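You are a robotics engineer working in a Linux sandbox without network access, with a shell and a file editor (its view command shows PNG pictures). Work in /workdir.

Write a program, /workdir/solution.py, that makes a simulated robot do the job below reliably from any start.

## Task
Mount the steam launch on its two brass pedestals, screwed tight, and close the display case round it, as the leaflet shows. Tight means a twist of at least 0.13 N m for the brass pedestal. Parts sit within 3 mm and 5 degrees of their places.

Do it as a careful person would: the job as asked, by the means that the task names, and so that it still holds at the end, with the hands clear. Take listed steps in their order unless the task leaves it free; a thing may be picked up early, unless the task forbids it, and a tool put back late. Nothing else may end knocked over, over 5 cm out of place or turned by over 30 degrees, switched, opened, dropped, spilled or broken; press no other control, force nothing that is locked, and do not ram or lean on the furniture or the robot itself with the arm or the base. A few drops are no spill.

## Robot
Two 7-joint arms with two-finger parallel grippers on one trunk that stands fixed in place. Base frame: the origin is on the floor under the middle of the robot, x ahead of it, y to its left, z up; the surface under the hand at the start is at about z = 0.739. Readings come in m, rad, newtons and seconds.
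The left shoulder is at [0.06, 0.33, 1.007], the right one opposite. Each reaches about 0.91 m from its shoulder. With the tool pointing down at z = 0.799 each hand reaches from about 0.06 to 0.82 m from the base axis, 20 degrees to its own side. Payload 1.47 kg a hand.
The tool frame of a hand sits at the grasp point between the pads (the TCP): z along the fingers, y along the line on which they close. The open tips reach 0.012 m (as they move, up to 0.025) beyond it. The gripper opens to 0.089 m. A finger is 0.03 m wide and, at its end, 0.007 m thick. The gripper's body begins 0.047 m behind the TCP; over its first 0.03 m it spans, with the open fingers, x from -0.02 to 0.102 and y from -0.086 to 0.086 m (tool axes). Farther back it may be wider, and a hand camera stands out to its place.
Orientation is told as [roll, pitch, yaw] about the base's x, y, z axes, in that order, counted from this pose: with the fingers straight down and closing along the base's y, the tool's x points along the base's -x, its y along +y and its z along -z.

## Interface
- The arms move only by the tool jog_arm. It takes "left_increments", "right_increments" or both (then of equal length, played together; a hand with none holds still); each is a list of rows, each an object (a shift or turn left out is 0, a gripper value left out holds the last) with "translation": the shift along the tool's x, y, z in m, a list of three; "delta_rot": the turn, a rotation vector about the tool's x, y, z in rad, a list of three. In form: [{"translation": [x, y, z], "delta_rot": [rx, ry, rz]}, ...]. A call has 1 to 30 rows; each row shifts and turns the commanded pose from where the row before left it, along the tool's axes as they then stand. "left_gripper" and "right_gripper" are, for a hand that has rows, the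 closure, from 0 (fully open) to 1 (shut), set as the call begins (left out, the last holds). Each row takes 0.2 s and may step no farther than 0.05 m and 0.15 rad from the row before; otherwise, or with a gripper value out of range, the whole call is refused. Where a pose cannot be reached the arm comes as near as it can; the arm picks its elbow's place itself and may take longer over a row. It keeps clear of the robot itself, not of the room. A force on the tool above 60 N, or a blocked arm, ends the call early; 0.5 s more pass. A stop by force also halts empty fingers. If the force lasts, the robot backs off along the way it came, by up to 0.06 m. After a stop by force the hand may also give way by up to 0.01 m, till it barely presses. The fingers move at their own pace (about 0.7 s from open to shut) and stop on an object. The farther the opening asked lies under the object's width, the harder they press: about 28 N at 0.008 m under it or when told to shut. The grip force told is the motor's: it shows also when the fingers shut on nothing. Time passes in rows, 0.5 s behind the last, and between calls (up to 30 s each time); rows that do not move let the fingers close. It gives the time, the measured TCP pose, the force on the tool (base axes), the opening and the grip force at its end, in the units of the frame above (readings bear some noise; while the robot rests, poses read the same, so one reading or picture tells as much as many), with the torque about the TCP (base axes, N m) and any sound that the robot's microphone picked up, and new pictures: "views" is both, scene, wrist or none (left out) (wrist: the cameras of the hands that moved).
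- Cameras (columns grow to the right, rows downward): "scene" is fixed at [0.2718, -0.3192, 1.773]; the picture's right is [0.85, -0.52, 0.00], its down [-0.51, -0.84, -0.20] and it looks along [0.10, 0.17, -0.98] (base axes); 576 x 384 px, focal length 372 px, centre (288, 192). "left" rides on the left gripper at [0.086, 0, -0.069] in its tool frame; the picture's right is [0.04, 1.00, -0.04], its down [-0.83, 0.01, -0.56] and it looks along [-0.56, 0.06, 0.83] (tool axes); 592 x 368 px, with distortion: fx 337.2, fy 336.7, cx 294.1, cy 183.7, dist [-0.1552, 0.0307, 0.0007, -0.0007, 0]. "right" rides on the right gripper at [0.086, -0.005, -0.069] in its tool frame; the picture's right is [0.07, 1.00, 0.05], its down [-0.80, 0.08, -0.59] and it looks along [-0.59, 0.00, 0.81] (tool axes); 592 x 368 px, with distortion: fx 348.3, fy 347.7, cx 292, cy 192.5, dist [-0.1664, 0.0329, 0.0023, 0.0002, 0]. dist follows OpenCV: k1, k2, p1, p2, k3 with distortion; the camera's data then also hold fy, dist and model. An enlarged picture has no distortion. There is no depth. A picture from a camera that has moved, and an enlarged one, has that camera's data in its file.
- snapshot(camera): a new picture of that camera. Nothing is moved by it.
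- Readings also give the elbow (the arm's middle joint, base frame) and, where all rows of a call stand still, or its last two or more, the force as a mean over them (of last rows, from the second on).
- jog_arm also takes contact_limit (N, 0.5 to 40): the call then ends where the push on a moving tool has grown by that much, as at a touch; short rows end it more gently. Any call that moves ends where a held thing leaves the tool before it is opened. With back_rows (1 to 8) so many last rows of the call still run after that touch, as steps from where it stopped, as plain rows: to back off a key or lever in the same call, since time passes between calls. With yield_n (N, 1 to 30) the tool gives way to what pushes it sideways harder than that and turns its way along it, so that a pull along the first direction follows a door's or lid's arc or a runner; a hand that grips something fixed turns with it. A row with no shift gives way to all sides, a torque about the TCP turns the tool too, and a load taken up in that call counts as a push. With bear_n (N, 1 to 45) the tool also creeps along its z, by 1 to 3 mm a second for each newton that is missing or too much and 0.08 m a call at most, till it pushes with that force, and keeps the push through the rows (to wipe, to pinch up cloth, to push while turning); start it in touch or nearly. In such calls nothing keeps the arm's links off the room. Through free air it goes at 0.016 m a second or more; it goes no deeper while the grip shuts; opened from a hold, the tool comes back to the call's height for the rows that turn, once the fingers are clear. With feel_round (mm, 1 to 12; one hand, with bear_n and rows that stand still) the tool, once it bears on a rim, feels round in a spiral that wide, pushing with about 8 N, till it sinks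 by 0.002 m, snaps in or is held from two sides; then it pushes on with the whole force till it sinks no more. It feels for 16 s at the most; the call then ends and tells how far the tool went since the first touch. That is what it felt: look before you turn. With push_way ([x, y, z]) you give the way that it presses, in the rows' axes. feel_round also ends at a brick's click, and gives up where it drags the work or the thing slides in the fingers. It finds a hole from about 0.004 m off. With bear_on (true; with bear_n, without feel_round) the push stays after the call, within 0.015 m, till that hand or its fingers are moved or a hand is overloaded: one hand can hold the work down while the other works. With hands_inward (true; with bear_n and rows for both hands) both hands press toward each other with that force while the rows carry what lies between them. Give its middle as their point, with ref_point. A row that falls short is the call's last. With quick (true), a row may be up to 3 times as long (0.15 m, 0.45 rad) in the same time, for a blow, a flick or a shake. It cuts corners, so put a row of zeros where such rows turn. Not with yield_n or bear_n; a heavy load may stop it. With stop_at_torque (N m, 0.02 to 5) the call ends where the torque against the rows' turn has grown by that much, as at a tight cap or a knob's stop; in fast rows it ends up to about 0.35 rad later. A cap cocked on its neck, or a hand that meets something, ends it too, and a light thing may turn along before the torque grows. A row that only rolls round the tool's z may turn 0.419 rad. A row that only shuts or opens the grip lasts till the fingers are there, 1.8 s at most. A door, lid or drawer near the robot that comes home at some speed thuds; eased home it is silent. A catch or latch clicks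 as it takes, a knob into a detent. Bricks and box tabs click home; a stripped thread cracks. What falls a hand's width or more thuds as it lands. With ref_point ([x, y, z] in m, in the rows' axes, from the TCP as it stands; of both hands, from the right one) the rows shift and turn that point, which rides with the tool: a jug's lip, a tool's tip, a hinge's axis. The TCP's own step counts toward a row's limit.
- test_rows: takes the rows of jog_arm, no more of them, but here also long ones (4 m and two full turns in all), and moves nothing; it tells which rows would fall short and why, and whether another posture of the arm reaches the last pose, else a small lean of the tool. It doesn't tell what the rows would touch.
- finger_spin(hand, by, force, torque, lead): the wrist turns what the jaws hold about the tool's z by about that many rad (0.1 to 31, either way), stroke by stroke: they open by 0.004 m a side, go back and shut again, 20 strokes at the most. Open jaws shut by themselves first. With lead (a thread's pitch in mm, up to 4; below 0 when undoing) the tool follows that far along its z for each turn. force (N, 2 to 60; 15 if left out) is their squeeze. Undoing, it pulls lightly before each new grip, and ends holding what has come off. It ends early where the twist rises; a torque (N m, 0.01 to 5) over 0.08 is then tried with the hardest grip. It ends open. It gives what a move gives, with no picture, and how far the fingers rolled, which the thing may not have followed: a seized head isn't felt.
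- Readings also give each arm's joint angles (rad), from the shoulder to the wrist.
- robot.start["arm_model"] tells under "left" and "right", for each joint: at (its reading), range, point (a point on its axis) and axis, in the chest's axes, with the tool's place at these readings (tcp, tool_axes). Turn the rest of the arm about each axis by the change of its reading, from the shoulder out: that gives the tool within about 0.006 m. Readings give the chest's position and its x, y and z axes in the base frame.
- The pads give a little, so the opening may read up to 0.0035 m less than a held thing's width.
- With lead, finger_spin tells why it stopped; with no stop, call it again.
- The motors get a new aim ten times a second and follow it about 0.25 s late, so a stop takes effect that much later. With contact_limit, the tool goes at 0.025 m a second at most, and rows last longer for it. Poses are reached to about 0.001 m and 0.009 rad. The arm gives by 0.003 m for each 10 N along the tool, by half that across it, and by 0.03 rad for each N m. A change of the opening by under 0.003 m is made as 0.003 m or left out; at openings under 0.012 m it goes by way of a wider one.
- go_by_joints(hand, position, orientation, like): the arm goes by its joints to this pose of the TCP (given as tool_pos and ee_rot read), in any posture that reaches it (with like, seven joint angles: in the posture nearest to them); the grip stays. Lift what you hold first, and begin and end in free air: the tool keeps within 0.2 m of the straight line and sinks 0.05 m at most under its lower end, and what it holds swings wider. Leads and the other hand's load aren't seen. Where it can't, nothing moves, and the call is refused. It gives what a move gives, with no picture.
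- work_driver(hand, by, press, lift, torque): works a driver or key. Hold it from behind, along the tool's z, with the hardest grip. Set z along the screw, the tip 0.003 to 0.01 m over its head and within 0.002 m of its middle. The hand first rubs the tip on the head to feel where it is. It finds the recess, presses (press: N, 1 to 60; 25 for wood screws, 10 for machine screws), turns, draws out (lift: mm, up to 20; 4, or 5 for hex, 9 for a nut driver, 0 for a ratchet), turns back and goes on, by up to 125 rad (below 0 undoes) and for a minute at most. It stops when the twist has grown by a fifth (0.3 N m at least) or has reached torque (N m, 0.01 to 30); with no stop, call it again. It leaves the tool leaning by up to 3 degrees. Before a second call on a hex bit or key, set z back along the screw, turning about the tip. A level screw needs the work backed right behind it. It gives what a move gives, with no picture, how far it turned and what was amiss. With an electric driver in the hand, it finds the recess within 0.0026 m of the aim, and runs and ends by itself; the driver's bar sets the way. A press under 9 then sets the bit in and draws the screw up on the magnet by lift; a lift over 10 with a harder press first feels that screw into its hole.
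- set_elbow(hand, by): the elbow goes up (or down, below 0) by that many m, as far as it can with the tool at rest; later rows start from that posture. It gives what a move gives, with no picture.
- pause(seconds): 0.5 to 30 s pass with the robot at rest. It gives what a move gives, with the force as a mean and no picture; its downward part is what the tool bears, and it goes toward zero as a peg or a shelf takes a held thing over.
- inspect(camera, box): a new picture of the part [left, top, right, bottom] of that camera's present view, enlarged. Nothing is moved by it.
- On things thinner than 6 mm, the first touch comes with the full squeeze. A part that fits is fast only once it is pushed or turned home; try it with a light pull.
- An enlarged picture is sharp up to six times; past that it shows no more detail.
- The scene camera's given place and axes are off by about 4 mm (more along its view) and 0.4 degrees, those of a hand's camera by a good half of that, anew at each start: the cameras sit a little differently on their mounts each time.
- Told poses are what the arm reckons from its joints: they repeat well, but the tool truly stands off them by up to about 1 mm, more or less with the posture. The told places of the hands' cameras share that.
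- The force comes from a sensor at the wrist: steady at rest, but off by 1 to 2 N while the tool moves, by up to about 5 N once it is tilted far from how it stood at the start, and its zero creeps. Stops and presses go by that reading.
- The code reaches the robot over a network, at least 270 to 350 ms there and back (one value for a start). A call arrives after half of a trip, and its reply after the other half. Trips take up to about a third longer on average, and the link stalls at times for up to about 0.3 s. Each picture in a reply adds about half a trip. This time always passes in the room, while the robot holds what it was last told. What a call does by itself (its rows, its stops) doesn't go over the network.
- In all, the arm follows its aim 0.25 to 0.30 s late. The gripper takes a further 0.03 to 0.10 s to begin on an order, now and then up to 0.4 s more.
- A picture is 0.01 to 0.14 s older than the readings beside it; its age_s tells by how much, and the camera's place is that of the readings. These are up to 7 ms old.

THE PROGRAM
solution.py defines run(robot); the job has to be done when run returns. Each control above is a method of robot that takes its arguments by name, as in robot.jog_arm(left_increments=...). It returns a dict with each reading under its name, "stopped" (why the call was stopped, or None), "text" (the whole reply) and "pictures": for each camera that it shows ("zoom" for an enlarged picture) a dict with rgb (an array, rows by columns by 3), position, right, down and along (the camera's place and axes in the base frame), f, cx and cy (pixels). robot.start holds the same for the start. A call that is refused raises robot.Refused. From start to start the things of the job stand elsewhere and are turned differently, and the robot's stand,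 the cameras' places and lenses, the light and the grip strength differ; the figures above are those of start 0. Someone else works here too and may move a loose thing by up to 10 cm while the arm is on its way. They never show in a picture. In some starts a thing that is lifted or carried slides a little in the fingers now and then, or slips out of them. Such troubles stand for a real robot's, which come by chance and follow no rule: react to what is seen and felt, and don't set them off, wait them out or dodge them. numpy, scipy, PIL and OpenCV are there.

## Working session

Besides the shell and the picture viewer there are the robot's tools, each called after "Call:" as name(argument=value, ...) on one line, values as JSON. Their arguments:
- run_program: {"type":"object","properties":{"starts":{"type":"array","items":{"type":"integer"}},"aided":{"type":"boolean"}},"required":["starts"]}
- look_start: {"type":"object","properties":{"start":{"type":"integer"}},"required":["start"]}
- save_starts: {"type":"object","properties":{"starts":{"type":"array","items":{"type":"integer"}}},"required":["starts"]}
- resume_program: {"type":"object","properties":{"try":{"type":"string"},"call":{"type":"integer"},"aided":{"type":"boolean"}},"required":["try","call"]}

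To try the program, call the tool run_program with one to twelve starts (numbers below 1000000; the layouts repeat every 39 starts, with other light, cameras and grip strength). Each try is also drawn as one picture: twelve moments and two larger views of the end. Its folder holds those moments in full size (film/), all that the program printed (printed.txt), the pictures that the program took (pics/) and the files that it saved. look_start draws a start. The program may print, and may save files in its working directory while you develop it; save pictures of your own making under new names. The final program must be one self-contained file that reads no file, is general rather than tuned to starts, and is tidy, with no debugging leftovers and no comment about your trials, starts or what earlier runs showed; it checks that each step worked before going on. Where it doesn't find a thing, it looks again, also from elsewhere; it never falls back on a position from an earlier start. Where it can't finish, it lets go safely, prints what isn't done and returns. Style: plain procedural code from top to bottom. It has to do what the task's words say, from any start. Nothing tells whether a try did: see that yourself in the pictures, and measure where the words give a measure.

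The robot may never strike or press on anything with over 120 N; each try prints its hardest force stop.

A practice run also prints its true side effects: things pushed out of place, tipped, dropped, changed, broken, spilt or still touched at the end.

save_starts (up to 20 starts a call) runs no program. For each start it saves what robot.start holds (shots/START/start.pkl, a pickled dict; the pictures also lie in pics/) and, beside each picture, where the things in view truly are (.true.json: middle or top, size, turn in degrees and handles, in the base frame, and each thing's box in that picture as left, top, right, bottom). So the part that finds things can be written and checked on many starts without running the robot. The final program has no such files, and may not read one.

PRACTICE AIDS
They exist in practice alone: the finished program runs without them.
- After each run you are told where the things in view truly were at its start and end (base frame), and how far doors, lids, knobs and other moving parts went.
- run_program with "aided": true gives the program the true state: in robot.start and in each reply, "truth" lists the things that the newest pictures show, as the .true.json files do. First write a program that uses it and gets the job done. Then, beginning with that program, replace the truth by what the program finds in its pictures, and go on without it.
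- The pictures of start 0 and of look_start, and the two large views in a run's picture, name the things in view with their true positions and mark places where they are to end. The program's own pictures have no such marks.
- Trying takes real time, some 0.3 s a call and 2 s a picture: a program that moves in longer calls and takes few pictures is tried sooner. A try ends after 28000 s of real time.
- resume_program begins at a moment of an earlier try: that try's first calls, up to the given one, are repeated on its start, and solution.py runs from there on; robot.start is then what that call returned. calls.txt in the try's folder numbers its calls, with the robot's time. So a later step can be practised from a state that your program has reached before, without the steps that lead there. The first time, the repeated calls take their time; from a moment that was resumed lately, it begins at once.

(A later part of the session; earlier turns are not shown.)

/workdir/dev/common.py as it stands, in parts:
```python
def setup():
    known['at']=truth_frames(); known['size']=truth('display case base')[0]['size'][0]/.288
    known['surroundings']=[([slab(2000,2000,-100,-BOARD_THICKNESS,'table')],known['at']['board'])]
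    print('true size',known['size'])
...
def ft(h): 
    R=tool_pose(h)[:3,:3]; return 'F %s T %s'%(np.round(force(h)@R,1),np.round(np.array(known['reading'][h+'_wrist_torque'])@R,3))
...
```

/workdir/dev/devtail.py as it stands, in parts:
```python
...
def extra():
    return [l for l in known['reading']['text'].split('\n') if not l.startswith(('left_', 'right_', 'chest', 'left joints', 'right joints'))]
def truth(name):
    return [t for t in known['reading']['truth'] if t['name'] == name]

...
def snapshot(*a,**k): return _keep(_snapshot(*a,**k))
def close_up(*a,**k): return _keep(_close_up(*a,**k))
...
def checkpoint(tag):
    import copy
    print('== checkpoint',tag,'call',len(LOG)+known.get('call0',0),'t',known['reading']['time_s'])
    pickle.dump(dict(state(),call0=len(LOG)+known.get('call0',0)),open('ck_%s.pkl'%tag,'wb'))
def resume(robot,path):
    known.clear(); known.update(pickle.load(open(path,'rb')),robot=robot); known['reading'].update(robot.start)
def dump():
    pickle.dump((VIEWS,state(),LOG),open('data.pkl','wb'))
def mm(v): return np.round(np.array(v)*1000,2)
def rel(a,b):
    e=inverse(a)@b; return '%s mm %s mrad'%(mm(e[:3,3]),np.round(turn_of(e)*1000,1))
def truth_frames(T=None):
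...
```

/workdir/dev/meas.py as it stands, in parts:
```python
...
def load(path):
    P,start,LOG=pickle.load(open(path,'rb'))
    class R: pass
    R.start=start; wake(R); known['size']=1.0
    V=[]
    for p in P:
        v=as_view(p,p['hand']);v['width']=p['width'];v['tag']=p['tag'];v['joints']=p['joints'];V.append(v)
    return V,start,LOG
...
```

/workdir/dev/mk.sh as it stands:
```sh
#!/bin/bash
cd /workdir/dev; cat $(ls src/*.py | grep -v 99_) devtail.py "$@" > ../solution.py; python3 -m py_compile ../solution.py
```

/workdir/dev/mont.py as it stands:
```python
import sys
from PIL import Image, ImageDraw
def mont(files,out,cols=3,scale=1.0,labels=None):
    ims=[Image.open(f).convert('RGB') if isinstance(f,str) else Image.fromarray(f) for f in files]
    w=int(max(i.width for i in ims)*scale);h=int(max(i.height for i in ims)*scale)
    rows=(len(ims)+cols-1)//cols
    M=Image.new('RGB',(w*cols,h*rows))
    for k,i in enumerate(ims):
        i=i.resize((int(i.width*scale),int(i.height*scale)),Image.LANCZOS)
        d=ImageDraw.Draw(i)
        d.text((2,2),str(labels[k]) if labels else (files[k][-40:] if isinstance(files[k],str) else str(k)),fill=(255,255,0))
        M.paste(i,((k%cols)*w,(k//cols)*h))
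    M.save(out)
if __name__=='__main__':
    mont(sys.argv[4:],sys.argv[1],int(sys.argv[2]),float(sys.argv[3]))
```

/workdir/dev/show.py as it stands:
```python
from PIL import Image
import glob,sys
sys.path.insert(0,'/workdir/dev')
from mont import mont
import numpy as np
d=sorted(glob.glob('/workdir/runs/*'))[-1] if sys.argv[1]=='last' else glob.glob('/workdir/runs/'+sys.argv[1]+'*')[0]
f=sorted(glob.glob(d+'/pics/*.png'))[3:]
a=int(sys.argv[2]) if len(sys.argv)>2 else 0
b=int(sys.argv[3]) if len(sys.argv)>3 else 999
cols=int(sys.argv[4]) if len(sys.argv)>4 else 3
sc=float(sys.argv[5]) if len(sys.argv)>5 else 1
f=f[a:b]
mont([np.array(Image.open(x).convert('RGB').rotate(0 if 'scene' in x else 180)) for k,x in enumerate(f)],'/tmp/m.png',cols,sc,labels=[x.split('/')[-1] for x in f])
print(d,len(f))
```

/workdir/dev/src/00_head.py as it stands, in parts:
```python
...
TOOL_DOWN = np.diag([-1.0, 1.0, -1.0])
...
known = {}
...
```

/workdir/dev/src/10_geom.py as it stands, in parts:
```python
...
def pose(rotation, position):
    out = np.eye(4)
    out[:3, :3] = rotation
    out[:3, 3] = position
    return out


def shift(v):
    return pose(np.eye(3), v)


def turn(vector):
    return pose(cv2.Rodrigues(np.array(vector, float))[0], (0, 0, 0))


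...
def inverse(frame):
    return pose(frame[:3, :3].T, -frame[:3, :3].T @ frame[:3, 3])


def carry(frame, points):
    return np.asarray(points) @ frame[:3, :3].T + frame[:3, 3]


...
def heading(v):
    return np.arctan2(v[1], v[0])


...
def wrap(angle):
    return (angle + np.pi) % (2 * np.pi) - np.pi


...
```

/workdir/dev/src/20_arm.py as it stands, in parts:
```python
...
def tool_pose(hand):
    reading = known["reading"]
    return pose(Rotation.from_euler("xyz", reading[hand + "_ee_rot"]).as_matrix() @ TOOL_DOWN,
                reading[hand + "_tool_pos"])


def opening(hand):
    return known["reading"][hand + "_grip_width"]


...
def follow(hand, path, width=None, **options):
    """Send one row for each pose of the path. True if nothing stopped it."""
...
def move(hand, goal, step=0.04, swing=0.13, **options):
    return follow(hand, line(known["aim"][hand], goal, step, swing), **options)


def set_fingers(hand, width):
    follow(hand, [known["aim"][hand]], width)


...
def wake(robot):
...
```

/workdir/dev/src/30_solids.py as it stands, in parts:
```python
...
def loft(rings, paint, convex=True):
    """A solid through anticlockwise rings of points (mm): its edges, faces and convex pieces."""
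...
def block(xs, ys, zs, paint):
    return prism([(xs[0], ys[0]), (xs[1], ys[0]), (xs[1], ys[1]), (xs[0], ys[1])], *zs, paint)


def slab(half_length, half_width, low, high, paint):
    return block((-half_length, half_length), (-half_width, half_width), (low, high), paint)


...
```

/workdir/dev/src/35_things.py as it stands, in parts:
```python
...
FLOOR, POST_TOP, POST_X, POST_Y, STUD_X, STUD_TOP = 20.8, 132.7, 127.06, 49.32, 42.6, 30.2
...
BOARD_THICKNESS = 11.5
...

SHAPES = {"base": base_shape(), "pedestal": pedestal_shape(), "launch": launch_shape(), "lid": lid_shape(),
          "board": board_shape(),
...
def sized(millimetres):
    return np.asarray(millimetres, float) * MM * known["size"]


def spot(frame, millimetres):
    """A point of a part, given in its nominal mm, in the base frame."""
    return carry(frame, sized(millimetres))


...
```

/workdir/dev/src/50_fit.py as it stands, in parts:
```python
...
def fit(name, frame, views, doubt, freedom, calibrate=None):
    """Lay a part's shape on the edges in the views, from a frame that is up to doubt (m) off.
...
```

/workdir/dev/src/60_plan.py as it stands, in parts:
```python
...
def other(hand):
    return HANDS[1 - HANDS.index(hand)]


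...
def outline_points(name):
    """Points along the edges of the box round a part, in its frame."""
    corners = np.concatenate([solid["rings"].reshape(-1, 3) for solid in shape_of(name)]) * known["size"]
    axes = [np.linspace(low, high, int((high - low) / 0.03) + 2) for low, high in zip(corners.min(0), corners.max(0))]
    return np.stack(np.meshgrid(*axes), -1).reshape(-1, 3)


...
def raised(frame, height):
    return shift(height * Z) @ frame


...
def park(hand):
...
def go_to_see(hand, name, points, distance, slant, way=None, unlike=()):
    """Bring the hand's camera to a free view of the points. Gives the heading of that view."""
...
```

Call:
resume_program(try="012_start16", call=25, aided=true)

```text
start 16: the program ran to its end; ended at 131 s after 28 calls; force stops 0; side effects: plinth is still touched; pedestal is still touched; picture: runs/013_start16/film.png
truly, at the start (base frame, m): display case base middle [0.54, 0.021, 0.829], turned -82.0 degrees; model steam launch middle [0.313, 0.068, 0.8], turned 87.0 degrees; display case lid middle [0.517, -0.329, 0.777], turned 161.0 degrees; long pane middle [0.429, 0.331, 0.822], turned 11.0 degrees; short pane middle [0.512, 0.264, 0.822], turned 11.0 degrees; long pane middle [0.436, 0.296, 0.822], turned 11.0 degrees; short pane middle [0.519, 0.228, 0.822], turned 11.0 degrees; brass pedestal middle [0.448, -0.111, 0.773], turned 109.0 degrees; brass pedestal middle [0.399, -0.146, 0.776], turned 127.0 degrees; display case project board middle [0.473, 0.006, 0.765], turned -79.0 degrees; display case leaflet middle [0.784, 0.01, 0.881], turned -77.0 degrees
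truly, at the end (base frame, m): display case base middle [0.541, 0.021, 0.829], turned -82.0 degrees; model steam launch middle [0.314, 0.068, 0.8], turned 87.0 degrees; display case lid middle [0.517, -0.328, 0.777], turned 161.0 degrees; long pane middle [0.429, 0.331, 0.822], turned 11.0 degrees; short pane middle [0.513, 0.264, 0.822], turned 11.0 degrees; long pane middle [0.436, 0.297, 0.822], turned 11.0 degrees; short pane middle [0.52, 0.228, 0.822], turned 11.0 degrees; brass pedestal middle [0.449, -0.11, 0.773], turned 109.0 degrees; brass pedestal middle [0.547, -0.022, 0.799], turned 74.0 degrees; display case project board middle [0.474, 0.006, 0.765], turned -79.0 degrees; display case leaflet middle [0.784, 0.01, 0.881], turned -77.0 degrees; blue club t-shirt middle [0.617, 0.587, 0.788], its own corners (two of the hem, then the upper outer ends) [[0.609, 0.667, 0.754], [0.639, 0.595, 0.754], [0.522, 0.555, 0.754], [0.68, 0.658, 0.756]], the middle of its top edge [0.58, 0.488, 0.754], 17% lying open; laundry basket middle [0.606, 0.594, 0.795], turned -171.0 degrees
1 -0.003 -0.01 ] 0.0244 ['time_s: 103.8']
-3.14 [-0.44 -0.1  12.18] mm [   -2.9    -0.4 -2888.5] mrad F [ 1.5  0.  -3.3] T [0.036 0.057 0.02 ] 0.034 ['time_s: 107.5']
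   [13] stop: stopped in row 6 (right hand): the torque grew by the amount asked; the commanded pose is now the measured one
1.5 [ 0.3   0.32 11.68] mm [   -0.     -0.  -2855.5] mrad F [ 0.3  0.6 -0.9] T [ 0.031 -0.065  0.01 ] 0.0244 ['time_s: 110.0', 'stopped in row 6 (right hand): the torque grew by the amount asked; the commanded pose is now the measured one']
== checkpoint d call 38 t 110.0
[ 0.32  0.22 11.68] mm [   -0.     -0.  -2855.5] mrad F [  8.4  -7.4 -20. ] T [ 0.177  0.187 -0.01 ]
0.03 [ 0.32  0.22 11.68] mm [   -0.     -0.  -2831.5] mrad F [  8.2  -7.7 -19.9] T [ 0.152  0.188 -0.08 ] 0.0244 ['time_s: 113.8']
0.03 [ 0.32  0.22 11.68] mm [   -2.8    -0.5 -2801.5] mrad F [  7.9  -7.9 -20.1] T [ 0.195  0.166 -0.11 ] 0.0244 ['time_s: 115.1']
0.03 [ 0.42  0.23 11.68] mm [   -2.8    -0.5 -2773.5] mrad F [  7.3  -8.4 -19.9] T [ 0.169  0.208 -0.12 ] 0.0244 ['time_s: 116.4']
0.03 [ 0.42  0.23 11.68] mm [   -2.7    -0.6 -2738.5] mrad F [  6.9  -8.5 -19.7] T [ 0.198  0.207 -0.13 ] 0.0244 ['time_s: 117.7']
0.03 [ 0.43  0.13 11.68] mm [   -2.7    -0.6 -2712.5] mrad F [  6.9  -8.9 -20.1] T [ 0.169  0.19  -0.14 ] 0.0244 ['time_s: 119.0']
0.03 [ 0.43  0.13 11.68] mm [   -2.7    -0.6 -2680.5] mrad F [  6.6  -8.8 -19.7] T [ 0.191  0.201 -0.15 ] 0.0244 ['time_s: 120.3']
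0.03 [ 0.53  0.15 11.68] mm [   -2.7    -0.7 -2651.5] mrad F [  6.7  -9.1 -20.1] T [ 0.164  0.164 -0.16 ] 0.0244 ['time_s: 121.6']
0.03 [ 0.53  0.15 11.68] mm [   -2.6    -0.7 -2621.5] mrad F [  6.2  -9.  -20.2] T [ 0.189  0.184 -0.16 ] 0.0244 ['time_s: 122.9']
0.03 [ 0.53  0.15 11.68] mm [   -2.6    -0.7 -2590.5] mrad F [  5.9  -9.4 -20. ] T [ 0.225  0.121 -0.17 ] 0.0244 ['time_s: 124.2']
0.03 [ 0.53  0.15 11.68] mm [   -2.6    -0.8 -2562.5] mrad F [  5.2  -9.7 -20.1] T [ 0.232  0.146 -0.19 ] 0.0244 ['time_s: 125.5']
0.03 [ 0.53  0.15 11.68] mm [   -2.5    -0.8 -2534.5] mrad F [  5.1  -9.9 -19.9] T [ 0.2    0.113 -0.2  ] 0.0244 ['time_s: 126.8']
0.03 [ 0.63  0.16 11.68] mm [   -2.5    -0.8 -2502.5] mrad F [  4.9  -9.8 -19.8] T [ 0.218  0.133 -0.22 ] 0.0244 ['time_s: 128.2']
0.03 [ 0.63  0.16 11.68] mm [   -2.5    -0.9 -2473.5] mrad F [  4.9  -9.9 -20.1] T [ 0.223  0.149 -0.21 ] 0.0244 ['time_s: 129.4']
0.03 [ 0.63  0.16 11.68] mm [   -2.4    -0.9 -2441.5] mrad F [  4.8  -9.7 -19.9] T [ 0.237  0.1   -0.21 ] 0.0248 ['time_s: 130.8']
```

```bash
cd /workdir/dev; head -22 ../runs/013_start16/printed.txt | cut -c1-200;  python3 show.py last 0 17 3 0.8
```

```text
-2.62 [0.81 1.   6.98] mm [   -0.     -0.  -2623.5] mrad F [ 0.4  0.3 -0.2] T [ 0.041 -0.059  0.   ] 0.034 ['time_s: 63.7']
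   ped 0.98 [ 0.41 -0.66  2.54] mm [  -0.4    0.3 1046.5] mrad
1.5 [-0.8   0.96  6.98] mm [    0.7    -2.9 -1118.5] mrad F [-4.2 -2.8 -4.5] T [-0.015 -0.048 -0.01 ] 0.0244 ['time_s: 71.0']
1.38 [-0.87  0.04  7.28] mm [  0.6  -5.  259.7] mrad F [-3.6  1.1 -3.6] T [-0.052 -0.014 -0.01 ] 0.0244 ['time_s: 74.7']
-3.14 [-0.13  0.55  8.58] mm [   -2.5    -3.3 -2881.5] mrad F [-0.2  0.3 -0.1] T [ 0.044  0.035 -0.   ] 0.034 ['time_s: 78.4']
1.5 [-0.16  0.75  8.58] mm [    1.7    -1.4 -1382.5] mrad F [-0.3 -0.9 -2.4] T [-0.041 -0.028 -0.01 ] 0.0244 ['time_s: 84.7']
1.64 [-0.47  0.1   8.78] mm [  2.    0.3 259.7] mrad F [-3.4  0.6 -4.8] T [-0.063 -0.023  0.   ] 0.0244 ['time_s: 89.0']
-3.14 [ 0.05 -0.02 10.18] mm [   -2.9    -0.4 -2883.5] mrad F [ 0.3 -0.  -0. ] T [ 0.003 -0.061 -0.   ] 0.034 ['time_s: 92.8']
   ped 0.98 [ 0.05 -0.15  1.95] mm [   1.2   -1.9 1310.8] mrad
1.5 [ 0.27 -0.09 10.28] mm [   -1.4    -1.7 -1382.5] mrad F [-0.9 -1.9 -3.5] T [-0.024 -0.089 -0.02 ] 0.0244 ['time_s: 99.5']
1.64 [ 0.45  0.03 10.38] mm [  0.3  -2.  256.7] mrad F [-2.1  1.2 -3.8] T [-0.061 -0.003 -0.01 ] 0.0244 ['time_s: 103.8']
-3.14 [-0.44 -0.1  12.18] mm [   -2.9    -0.4 -2888.5] mrad F [ 1.5  0.  -3.3] T [0.036 0.057 0.02 ] 0.034 ['time_s: 107.5']
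   [13] stop: stopped in row 6 (right hand): the torque grew by the amount asked; the commanded pose is now the measured one
1.5 [ 0.3   0.32 11.68] mm [   -0.     -0.  -2855.5] mrad F [ 0.3  0.6 -0.9] T [ 0.031 -0.065  0.01 ] 0.0244 ['time_s: 110.0', 'stopped in row 6 (right hand): the torque grew by the amount asked; the 
== checkpoint d call 38 t 110.0
[ 0.32  0.22 11.68] mm [   -0.     -0.  -2855.5] mrad F [  8.4  -7.4 -20. ] T [ 0.177  0.187 -0.01 ]
0.03 [ 0.32  0.22 11.68] mm [   -0.     -0.  -2831.5] mrad F [  8.2  -7.7 -19.9] T [ 0.152  0.188 -0.08 ] 0.0244 ['time_s: 113.8']
0.03 [ 0.32  0.22 11.68] mm [   -2.8    -0.5 -2801.5] mrad F [  7.9  -7.9 -20.1] T [ 0.195  0.166 -0.11 ] 0.0244 ['time_s: 115.1']
0.03 [ 0.42  0.23 11.68] mm [   -2.8    -0.5 -2773.5] mrad F [  7.3  -8.4 -19.9] T [ 0.169  0.208 -0.12 ] 0.0244 ['time_s: 116.4']
0.03 [ 0.42  0.23 11.68] mm [   -2.7    -0.6 -2738.5] mrad F [  6.9  -8.5 -19.7] T [ 0.198  0.207 -0.13 ] 0.0244 ['time_s: 117.7']
0.03 [ 0.43  0.13 11.68] mm [   -2.7    -0.6 -2712.5] mrad F [  6.9  -8.9 -20.1] T [ 0.169  0.19  -0.14 ] 0.0244 ['time_s: 119.0']
0.03 [ 0.43  0.13 11.68] mm [   -2.7    -0.6 -2680.5] mrad F [  6.6  -8.8 -19.7] T [ 0.191  0.201 -0.15 ] 0.0244 ['time_s: 120.3']Traceback (most recent call last):
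  File "/workdir/dev/show.py", line 13, in <module>
    mont([np.array(Image.open(x).convert('RGB').rotate(0 if 'scene' in x else 180)) for k,x in enumerate(f)],'/tmp/m.png',cols,sc,labels=[x.split('/')[-1] for x in f])
    ~~~~^^^^^^^^^^^^^^^^^^^^^^^^^^^^^^^^^^^^^^^^^^^^^^^^^^^^^^^^^^^^^^^^^^^^^^^^^^^^^^^^^^^^^^^^^^^^^^^^^^^^^^^^^^^^^^^^^^^^^^^^^^^^^^^^^^^^^^^^^^^^^^^^^^^^^^^^^^^^^^^
  File "/workdir/dev/mont.py", line 5, in mont
    w=int(max(i.width for i in ims)*scale);h=int(max(i.height for i in ims)*scale)
          ~~~^^^^^^^^^^^^^^^^^^^^^^
ValueError: max() iterable argument is empty
```

```bash
cd /workdir/dev; sed -i 's#f=sorted(glob.glob(d+./pics/\*.png.))\[3:\]#f=[x for x in sorted(glob.glob(d+"/pics/*.png")) if "/000_" not in x]#' show.py; cat > exp6.py <<'EOF'
def run(robot):
  try:
    resume(robot,'/workdir/runs/012_start16/ck_c.pkl');h='right';S=known['S'];B=known['at']['base'];stud=spot(B,(STUD_X,0,STUD_TOP))
    def spin(by,step,wait=0,feed=0,**o):
        A=known['aim'][h];n=int(np.ceil(abs(by)/step-1e-6))
        ok=follow(h,[A]*wait+[A@turn(Z*by*(i+1)/n)@shift(Z*feed*(i+1)/n) for i in range(n)],**o)
        print(round(by,2),rel(S,tool_pose(h)),ft(h),opening(h),known['reading']['time_s']);return ok
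    back=2.618
    for k in range(12):
        spin(-back,.41,3,-.0008 if k else 0,width=.034)
        v=close_up(h,stud,.03);G=pose(v['tool'][:3,:3]@TOOL_DOWN,spot(B,(STUD_X,0,FLOOR+1.5)));G2,s=fit('pedestal',G,[v],.003,(.0002,.0002,.01,.0001,.0001,.2));print('   ped',round(s,2),rel(B@shift(sized((STUD_X,0,FLOOR))),G2))
        back=np.pi
        ok=spin(2.88 if k==0 else np.pi,.125,4,.0008,width=0,stop_at_torque=.05)
        if not ok: break
    checkpoint('d')
    move(h,raised(known['aim'][h],-.003),.001);print(rel(S,tool_pose(h)),ft(h))
    for k in range(14): spin(.03,.015)
  finally: dump()
EOF
./mk.sh common.py exp6.py
```

```text
(no output)
```

Call:
resume_program(try="012_start16", call=25, aided=true)

```text
start 16: the program ran to its end; ended at 157 s after 33 calls; force stops 0; side effects: pedestal is still touched; picture: runs/014_start16/film.png
truly, at the start (base frame, m): display case base middle [0.54, 0.021, 0.829], turned -82.0 degrees; model steam launch middle [0.313, 0.068, 0.8], turned 87.0 degrees; display case lid middle [0.517, -0.329, 0.777], turned 161.0 degrees; long pane middle [0.429, 0.331, 0.822], turned 11.0 degrees; short pane middle [0.512, 0.264, 0.822], turned 11.0 degrees; long pane middle [0.436, 0.296, 0.822], turned 11.0 degrees; short pane middle [0.519, 0.228, 0.822], turned 11.0 degrees; brass pedestal middle [0.448, -0.111, 0.773], turned 109.0 degrees; brass pedestal middle [0.399, -0.146, 0.776], turned 127.0 degrees; display case project board middle [0.473, 0.006, 0.765], turned -79.0 degrees; display case leaflet middle [0.784, 0.01, 0.881], turned -77.0 degrees
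truly, at the end (base frame, m): display case base middle [0.541, 0.021, 0.829], turned -82.0 degrees; model steam launch middle [0.313, 0.068, 0.8], turned 87.0 degrees; display case lid middle [0.517, -0.329, 0.777], turned 161.0 degrees; long pane middle [0.429, 0.331, 0.822], turned 11.0 degrees; short pane middle [0.512, 0.264, 0.822], turned 11.0 degrees; long pane middle [0.436, 0.296, 0.822], turned 11.0 degrees; short pane middle [0.519, 0.228, 0.822], turned 11.0 degrees; brass pedestal middle [0.448, -0.111, 0.773], turned 109.0 degrees; brass pedestal middle [0.547, -0.023, 0.798], turned -50.0 degrees; display case project board middle [0.473, 0.006, 0.765], turned -79.0 degrees; display case leaflet middle [0.784, 0.01, 0.881], turned -77.0 degrees; blue club t-shirt middle [0.617, 0.587, 0.788], its own corners (two of the hem, then the upper outer ends) [[0.609, 0.667, 0.754], [0.639, 0.595, 0.754], [0.522, 0.555, 0.754], [0.68, 0.658, 0.756]], the middle of its top edge [0.58, 0.488, 0.754], 17% lying open; laundry basket middle [0.606, 0.594, 0.795], turned -171.0 degrees
[   0.2   -1.3 1315.1] mrad
3.14 [-0.29  0.23  4.68] mm [ -1.6  -3.2 261.7] mrad F [-3.3  0.1 -0.6] T [-0.028  0.023 -0.01 ] 0.0244 111.7
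-3.14 [0.39 0.43 3.58] mm [   -2.5    -3.3 -2887.5] mrad F [ 0.   0.3 -0. ] T [ 0.048 -0.025  0.01 ] 0.034 115.1
   ped 0.99 [ 0.17 -0.11  1.19] mm [  -0.7   -1.2 1313.6] mrad
3.14 [-0.27  0.13  3.88] mm [  2.2  -1.7 256.7] mrad F [-2.8 -0.7 -0.3] T [-0.04   0.004 -0.02 ] 0.0244 126.3
-3.14 [0.31 1.63 3.18] mm [    4.3     0.6 -2885.5] mrad F [ 0.1  0.1 -0.2] T [ 0.028 -0.023  0.   ] 0.034 129.7
   ped 0.99 [ 0.16 -0.04  0.77] mm [  -2.5    3.7 1305.7] mrad
   [18] stop: stopped in row 24 (right hand): the torque grew by the amount asked; the commanded pose is now the measured one
3.14 [0.08 0.48 3.08] mm [   0.     0.  -619.5] mrad F [ 0.1 -0.5 -0.3] T [-0.022 -0.021  0.07 ] 0.0244 136.9
== checkpoint d call 43 t 136.9
[0.08 0.48 3.08] mm [   1.9   -0.6 -621.5] mrad F [-3.1 -1.3 -5.5] T [-0.057 -0.041  0.06 ]
0.03 [0.19 0.4  3.08] mm [   1.9   -0.6 -595.5] mrad F [-2.9 -0.9 -5.7] T [-0.039 -0.076 -0.08 ] 0.0244 139.9
0.03 [0.19 0.4  3.08] mm [   1.9   -0.6 -565.5] mrad F [-3.2 -0.7 -5.5] T [-0.031 -0.04  -0.08 ] 0.0244 141.2
0.03 [0.19 0.4  3.08] mm [   2.    -0.5 -536.5] mrad F [-3.4 -0.3 -5.9] T [-0.011 -0.035 -0.09 ] 0.0244 142.5
0.03 [0.19 0.4  3.08] mm [   2.    -0.5 -504.5] mrad F [-3.2 -0.1 -6. ] T [-0.006 -0.042 -0.1  ] 0.0244 143.8
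0.03 [0.21 0.3  3.08] mm [   2.    -0.5 -476.5] mrad F [-3.1 -0.2 -5.6] T [-0.011 -0.07  -0.1  ] 0.0244 145.2
0.03 [0.3  0.32 3.08] mm [   2.    -0.4 -445.5] mrad F [-3.3 -0.2 -5.6] T [-0.044 -0.042 -0.11 ] 0.0244 146.4
0.03 [0.3  0.32 3.18] mm [   2.    -0.4 -417.5] mrad F [-3.3 -0.2 -5.7] T [-0.078 -0.026 -0.12 ] 0.0244 147.8
0.03 [0.3  0.32 3.18] mm [   0.     0.  -386.5] mrad F [-3.1  0.1 -5.9] T [-0.035 -0.079 -0.13 ] 0.0244 149.1
0.03 [0.32 0.22 3.18] mm [   0.     0.  -356.5] mrad F [-3.  -0.1 -5.8] T [-0.078 -0.066 -0.12 ] 0.0244 150.3
0.03 [0.32 0.22 3.18] mm [   0.     0.  -328.5] mrad F [-3.3  0.2 -5.8] T [-0.017 -0.032 -0.12 ] 0.0244 151.7
0.03 [0.42 0.23 3.18] mm [   0.     0.  -298.5] mrad F [-3.2  0.  -5.9] T [-0.064 -0.053 -0.12 ] 0.0244 153.0
0.03 [0.55 0.05 3.18] mm [  -2.     0.3 -272.5] mrad F [-3.   0.2 -5.8] T [-0.086 -0.027 -0.18 ] 0.0248 154.3
0.03 [0.62 0.26 3.28] mm [   5.2    1.4 -242.5] mrad F [-1.3 -0.2 -5.1] T [-0.087  0.027 -0.27 ] 0.0248 155.6
0.03 [0.57 0.56 3.18] mm [   5.5    4.4 -214.5] mrad F [-0.9  0.4 -5.2] T [-0.031  0.029 -0.34 ] 0.0248 156.9
```

```bash
cd /workdir/dev; head -26 ../runs/014_start16/printed.txt | cut -c1-170
```

```text
-2.62 [-0.11  0.36  6.58] mm [   -0.     -0.  -2623.5] mrad F [ 0.3  0.2 -0.2] T [ 0.03  -0.033  0.01 ] 0.034 63.7
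   ped 0.98 [ 0.57 -0.62  2.85] mm [  -0.5   -0.1 1048.2] mrad
2.88 [-0.52  0.4   6.78] mm [  2.3  -1.7 266.7] mrad F [-3.1 -0.4 -0.2] T [-0.026  0.033 -0.01 ] 0.0244 72.6
-3.14 [0.14 0.09 5.68] mm [   -0.4     2.9 -2879.5] mrad F [ 0.1  0.1 -0.1] T [ 0.009 -0.011 -0.   ] 0.034 76.0
   ped 0.98 [ 0.17 -0.33  1.98] mm [   0.8    0.6 1302.3] mrad
3.14 [-0.68  0.17  6.08] mm [  0.7  -5.  261.7] mrad F [-2.3 -0.3  0. ] T [ 0.021 -0.083 -0.01 ] 0.0244 84.5
-3.14 [0.5  1.05 5.18] mm [    1.8    -2.7 -2881.5] mrad F [-0.4  0.  -0.2] T [ 0.003  0.03  -0.   ] 0.034 87.9
   ped 0.99 [ 0.35 -0.2   1.95] mm [  -3.    -2.3 1302.4] mrad
3.14 [-0.29  0.23  5.68] mm [  4.2  -1.5 261.7] mrad F [-2.7 -0.6 -0.6] T [-0.049  0.016 -0.01 ] 0.0244 98.8
-3.14 [0.22 0.91 4.28] mm [    2.9     0.4 -2881.5] mrad F [-0.2  0.1 -0.1] T [0.022 0.018 0.   ] 0.034 102.4
   ped 0.99 [ 0.33 -0.25  1.46] mm [   0.2   -1.3 1315.1] mrad
3.14 [-0.29  0.23  4.68] mm [ -1.6  -3.2 261.7] mrad F [-3.3  0.1 -0.6] T [-0.028  0.023 -0.01 ] 0.0244 111.7
-3.14 [0.39 0.43 3.58] mm [   -2.5    -3.3 -2887.5] mrad F [ 0.   0.3 -0. ] T [ 0.048 -0.025  0.01 ] 0.034 115.1
   ped 0.99 [ 0.17 -0.11  1.19] mm [  -0.7   -1.2 1313.6] mrad
3.14 [-0.27  0.13  3.88] mm [  2.2  -1.7 256.7] mrad F [-2.8 -0.7 -0.3] T [-0.04   0.004 -0.02 ] 0.0244 126.3
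-3.14 [0.31 1.63 3.18] mm [    4.3     0.6 -2885.5] mrad F [ 0.1  0.1 -0.2] T [ 0.028 -0.023  0.   ] 0.034 129.7
   ped 0.99 [ 0.16 -0.04  0.77] mm [  -2.5    3.7 1305.7] mrad
   [18] stop: stopped in row 24 (right hand): the torque grew by the amount asked; the commanded pose is now the measured one
3.14 [0.08 0.48 3.08] mm [   0.     0.  -619.5] mrad F [ 0.1 -0.5 -0.3] T [-0.022 -0.021  0.07 ] 0.0244 136.9
== checkpoint d call 43 t 136.9
[0.08 0.48 3.08] mm [   1.9   -0.6 -621.5] mrad F [-3.1 -1.3 -5.5] T [-0.057 -0.041  0.06 ]
0.03 [0.19 0.4  3.08] mm [   1.9   -0.6 -595.5] mrad F [-2.9 -0.9 -5.7] T [-0.039 -0.076 -0.08 ] 0.0244 139.9
0.03 [0.19 0.4  3.08] mm [   1.9   -0.6 -565.5] mrad F [-3.2 -0.7 -5.5] T [-0.031 -0.04  -0.08 ] 0.0244 141.2
0.03 [0.19 0.4  3.08] mm [   2.    -0.5 -536.5] mrad F [-3.4 -0.3 -5.9] T [-0.011 -0.035 -0.09 ] 0.0244 142.5
0.03 [0.19 0.4  3.08] mm [   2.    -0.5 -504.5] mrad F [-3.2 -0.1 -6. ] T [-0.006 -0.042 -0.1  ] 0.0244 143.8
0.03 [0.21 0.3  3.08] mm [   2.    -0.5 -476.5] mrad F [-3.1 -0.2 -5.6] T [-0.011 -0.07  -0.1  ] 0.0244 145.2
```

```bash
cd /workdir/dev; cat > exp7.py <<'EOF'
def run(robot):
  try:
    resume(robot,'/workdir/runs/014_start16/ck_d.pkl');h='right';S=known['S'];B=known['at']['base'];stud=spot(B,(STUD_X,0,STUD_TOP))
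    def spin(by,step,wait=0,feed=0,**o):
        A=known['aim'][h];n=int(np.ceil(abs(by)/step-1e-6))
        ok=follow(h,[A]*wait+[A@turn(Z*by*(i+1)/n)@shift(Z*feed*(i+1)/n) for i in range(n)],**o)
        print(round(by,2),rel(S,tool_pose(h)),ft(h),opening(h),extra());return ok
    move(h,raised(known['aim'][h],-.002),.001);print(rel(S,tool_pose(h)),ft(h))
    for k in range(12): spin(.04,.02)
    set_fingers(h,.034)
    v=close_up(h,stud,.03);G=pose(v['tool'][:3,:3]@TOOL_DOWN,spot(B,(STUD_X,0,FLOOR+1.5)));G2,s=fit('pedestal',G,[v],.003,(.0002,.0002,.01,.0001,.0001,.2));print('   ped',round(s,2),rel(B@shift(sized((STUD_X,0,FLOOR))),G2))
  finally: dump()
EOF
./mk.sh common.py exp7.py; tail -2 ../runs/014_start16/calls.txt
```

```text
57 155.6 s jog_arm
58 156.9 s jog_arm
```

Call:
resume_program(try="014_start16", call=58, aided=true)

```text
start 16: the program ran to its end; ended at 177 s after 15 calls; force stops 0; side effects: the hand isn't clear of pedestal; picture: runs/015_start16/film.png
truly, at the start (base frame, m): display case base middle [0.54, 0.021, 0.829], turned -82.0 degrees; model steam launch middle [0.313, 0.068, 0.8], turned 87.0 degrees; display case lid middle [0.517, -0.329, 0.777], turned 161.0 degrees; long pane middle [0.429, 0.331, 0.822], turned 11.0 degrees; short pane middle [0.512, 0.264, 0.822], turned 11.0 degrees; long pane middle [0.436, 0.296, 0.822], turned 11.0 degrees; short pane middle [0.519, 0.228, 0.822], turned 11.0 degrees; brass pedestal middle [0.448, -0.111, 0.773], turned 109.0 degrees; brass pedestal middle [0.399, -0.146, 0.776], turned 127.0 degrees; display case project board middle [0.473, 0.006, 0.765], turned -79.0 degrees; display case leaflet middle [0.784, 0.01, 0.881], turned -77.0 degrees
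truly, at the end (base frame, m): display case base middle [0.541, 0.021, 0.829], turned -82.0 degrees; model steam launch middle [0.313, 0.068, 0.8], turned 87.0 degrees; display case lid middle [0.517, -0.329, 0.777], turned 161.0 degrees; long pane middle [0.429, 0.331, 0.822], turned 11.0 degrees; short pane middle [0.512, 0.264, 0.822], turned 11.0 degrees; long pane middle [0.436, 0.296, 0.822], turned 11.0 degrees; short pane middle [0.519, 0.228, 0.822], turned 11.0 degrees; brass pedestal middle [0.448, -0.111, 0.773], turned 109.0 degrees; brass pedestal middle [0.547, -0.022, 0.798], turned -50.0 degrees; display case project board middle [0.473, 0.006, 0.765], turned -79.0 degrees; display case leaflet middle [0.784, 0.01, 0.881], turned -77.0 degrees; blue club t-shirt middle [0.617, 0.587, 0.788], its own corners (two of the hem, then the upper outer ends) [[0.609, 0.667, 0.754], [0.639, 0.595, 0.754], [0.522, 0.555, 0.754], [0.68, 0.658, 0.756]], the middle of its top edge [0.58, 0.488, 0.754], 17% lying open; laundry basket middle [0.606, 0.594, 0.795], turned -171.0 degrees
[0.5  0.35 3.38] mm [   5.5    4.4 -213.5] mrad F [-3.2  0.4 -8.7] T [-0.068 -0.017 -0.29 ]
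0.04 [0.93 0.21 3.68] mm [   0.3    4.  -170.5] mrad F [-3.   0.5 -8.7] T [-0.078 -0.016 -0.24 ] 0.0253 ['time_s: 159.7']
0.04 [1.13 0.24 3.98] mm [   3.1    1.8 -127.5] mrad F [-0.3  0.5 -6.1] T [ 0.018  0.046 -0.18 ] 0.0253 ['time_s: 161.2']
0.04 [1.34 0.17 4.18] mm [ -1.9   3.1 -91.5] mrad F [-0.8  0.3 -5.8] T [-0.031  0.044 -0.17 ] 0.0253 ['time_s: 162.5']
0.04 [1.54 0.2  4.48] mm [  0.    0.  -49.5] mrad F [-0.7  0.6 -5.8] T [-0.051  0.051 -0.17 ] 0.0255 ['time_s: 163.8']
0.04 [1.41 0.38 4.78] mm [-2.   3.  -8.5] mrad F [-1.1  1.3 -6.3] T [-0.06   0.001 -0.14 ] 0.0255 ['time_s: 165.1']
0.04 [1.39 0.48 4.98] mm [ 1.9  5.  36.5] mrad F [ 1.8 -0.4 -3.9] T [-0.04   0.096 -0.11 ] 0.0253 ['time_s: 166.5']
0.04 [1.28 0.56 5.18] mm [ 5.   0.2 76.5] mrad F [ 0.1  0.7 -4.3] T [-0.031  0.017 -0.09 ] 0.0253 ['time_s: 167.8']
0.04 [1.32 0.27 5.28] mm [  2.9   2.2 111.5] mrad F [-0.2  0.3 -4.4] T [-0.011  0.039 -0.07 ] 0.0253 ['time_s: 169.1']
0.04 [1.22 0.25 5.38] mm [  1.6   5.1 156.7] mrad F [-0.1  0.5 -4.3] T [ 0.001  0.06  -0.01 ] 0.0248 ['time_s: 170.4']
0.04 [1.22 0.25 5.48] mm [  2.8   2.3 193.7] mrad F [-0.3  0.5 -4.1] T [-0.036  0.082 -0.06 ] 0.0248 ['time_s: 171.7']
0.04 [1.24 0.15 5.68] mm [ -0.6   5.  231.7] mrad F [ 0.4  0.7 -4.1] T [ 0.007  0.08  -0.16 ] 0.0244 ['time_s: 173.0']
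0.04 [0.9  0.41 5.78] mm [ -0.3   2.  273.7] mrad F [ 0.4  0.8 -4.2] T [ 0.027  0.047 -0.28 ] 0.0248 ['time_s: 174.3']
   ped 0.99 [0.09 0.37 0.29] mm [   -0.5     3.1 -1801.9] mrad
```

```bash
cd /workdir/dev; cat > lib.py <<'EOF'
import glob,pickle,json
src=''.join(open(f).read() for f in sorted(glob.glob('/workdir/dev/src/*.py')))+open('/workdir/dev/devtail.py').read()
open('/tmp/all_src.py','w').write(src)
exec(compile(src,'/tmp/all_src.py','exec'))
from mont import mont
def shot_truth(s):
    T={}
    for f in glob.glob('/workdir/shots/%s/pics/*.true.json'%s):
        d=json.load(open(f))
        for t in (d if isinstance(d,list) else d['things']):
            if 'centre' in t: T[(t['name'],tuple(t['centre']))]=t
    return list(T.values())
SHOTS=sorted(int(x.split('/')[-1]) for x in glob.glob('/workdir/shots/*'))
EOF
python3 - <<'EOF'
from lib import *
print([t for t in shot_truth(0) if 'leaf' in t['name']])
names=set()
for s in SHOTS:
    T=shot_truth(s);F=truth_frames(T);Bd=inverse(F['board']);o=''
    for t in T:
        names.add(t['name'])
        if 'leaf' in t['name'] or 'basket' in t['name']:
            o+=' %s %s %d %s|'%(t['name'][-7:],mm(carry(Bd,t['centre'])).round(),np.degrees(wrap(np.radians(t['yaw'])-heading(F['board'][:3,0]))),t['size'])
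    print(s,o)
print(names)
EOF
```

```text
[{'name': 'display case leaflet', 'centre': [0.766, -0.07, 0.872], 'size': [0.42, 0.193, 0.265], 'yaw': -85.0, 'tilt': 0, 'foot_top_z': [0.739, 1.005], 'box': [-18, 218, 294, 397]}]
0  leaflet [354.   3. 121.] -82 [0.42, 0.193, 0.265]|
1 
2 
3 
4 
6  leaflet [ 284. -108.  121.] -91 [0.42, 0.193, 0.265]|
7  leaflet [315. -32. 121.] -81 [0.42, 0.193, 0.265]|
8 
9 
10  leaflet [318. 106. 121.] -86 [0.42, 0.193, 0.265]|
11  leaflet [325.   5. 121.] -84 [0.42, 0.193, 0.265]|
12 
13 
15  leaflet [324. -88. 121.] -90 [0.42, 0.193, 0.265]|
16  leaflet [306. -55. 121.] -88 [0.42, 0.193, 0.265]|
17  leaflet [338.  67. 121.] -103 [0.42, 0.193, 0.265]|
18 
19  leaflet [310.  37. 121.] -99 [0.42, 0.193, 0.265]|
20 
21 
22 
23 
24 
25 
26  leaflet [321. -37. 122.] -94 [0.42, 0.193, 0.265]|
27 
28 
29 
30 
31 
32 
33  leaflet [349. -11. 121.] -90 [0.42, 0.193, 0.265]|
34 
35 
36 
37  leaflet [ 331. -117.  121.] -101 [0.42, 0.193, 0.265]|
38 
39  leaflet [354.   3. 121.] -82 [0.42, 0.193, 0.265]|
40 
41  leaflet [313. -69. 120.] -97 [0.42, 0.193, 0.265]|
42 
43 
45 
51 
53  leaflet [331.  72. 120.] -85 [0.42, 0.193, 0.265]|  basket [259. 543.  33.] 178 [0.34, 0.25, 0.092]|
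54  leaflet [324. -88. 121.] -90 [0.42, 0.193, 0.265]|
78  leaflet [354.   3. 121.] -82 [0.42, 0.193, 0.265]|
79  leaflet [307. -35. 121.] -86 [0.42, 0.193, 0.265]|
80 
81 
1170  leaflet [354.   3. 121.] -82 [0.42, 0.193, 0.265]|
1171  leaflet [307. -35. 121.] -86 [0.42, 0.193, 0.265]|
{'short pane', 'display case project board', 'display case lid', 'long pane', 'brass pedestal', 'blue club t-shirt', 'folded blue club t-shirt', 'display case base', 'model steam launch', 'display case leaflet', 'laundry basket'}
```

```bash
cd /workdir/dev; python3 - <<'EOF'
p='src/35_things.py';s=open(p).read()
s=s.replace('''SHAPES = {"base"''','''def surroundings_shape():
    """Round the board: the table, and the spaces in which the leaflet and the laundry may stand."""
    leaflet = [[(x, -340, z), (480, -340, z), (480, 340, z), (x, 340, z)] for x, z in ((170, -12), (275, 260))]
    return [block((-260, 900), (-900, 900), (-60, -BOARD_THICKNESS), "table"), loft(leaflet, "white"),
            block((-100, 600), (395, 900), (-12, 90), "white")]


SURROUNDINGS = surroundings_shape()
SHAPES = {"base"''')
open(p,'w').write(s)
p='common.py';s=open(p).read()
s=s.replace("[([slab(2000,2000,-100,-BOARD_THICKNESS,'table')],known['at']['board'])]","[(SURROUNDINGS,known['at']['board'])]")
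open(p,'w').write(s)
EOF
cat > exp8.py <<'EOF'
def run(robot):
  try:
    wake(robot);setup();known['T']=robot.start['truth'];known['true_size']=known['size']
    def tag(v,t): v['tag']=t
    for h,s in(('right',-1),('left',1)):
        park(other(h))
        if h=='left': park(h); tag(close_up('scene',[(x,y,.75) for x in(.25,.75) for y in(-.55,.55)]),'scene')
        for x,y in((.38,.27),(.58,.2)):
            go_to_see(h,'',(x,s*y,.75),.46,.1,way=np.pi);tag(snapshot(h),'survey')
        for n,F in known['at'].items():
            if n.startswith(('ped','la','li')) and (F[1,3]>0)==(s>0):
                ways=[];P=carry(F,outline_points(n)).mean(0)
                for sl in(.3,.6):
                    ways.append(go_to_see(h,n,P,.18 if 'ped' in n else .26,sl,unlike=ways));tag(close_up(h,P,.035 if 'ped' in n else .12),n)
    Bd=known['at']['board']
    for w,sl in((1.57,.5),(.6,.4),(2.6,.4)):
        go_to_see(h,'',spot(Bd,(20,250,70)),.3,sl,way=w+heading(Bd[:3,0]));tag(snapshot(h),'panes')
    L=truth('display case leaflet')
    go_to_see(h,'',spot(Bd,(280,0,120)),.36,1.0,way=heading(Bd[:3,0]));tag(snapshot(h),'leaflet')
  finally: dump()
EOF
./mk.sh common.py exp8.py
```

```text
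(no output)
```

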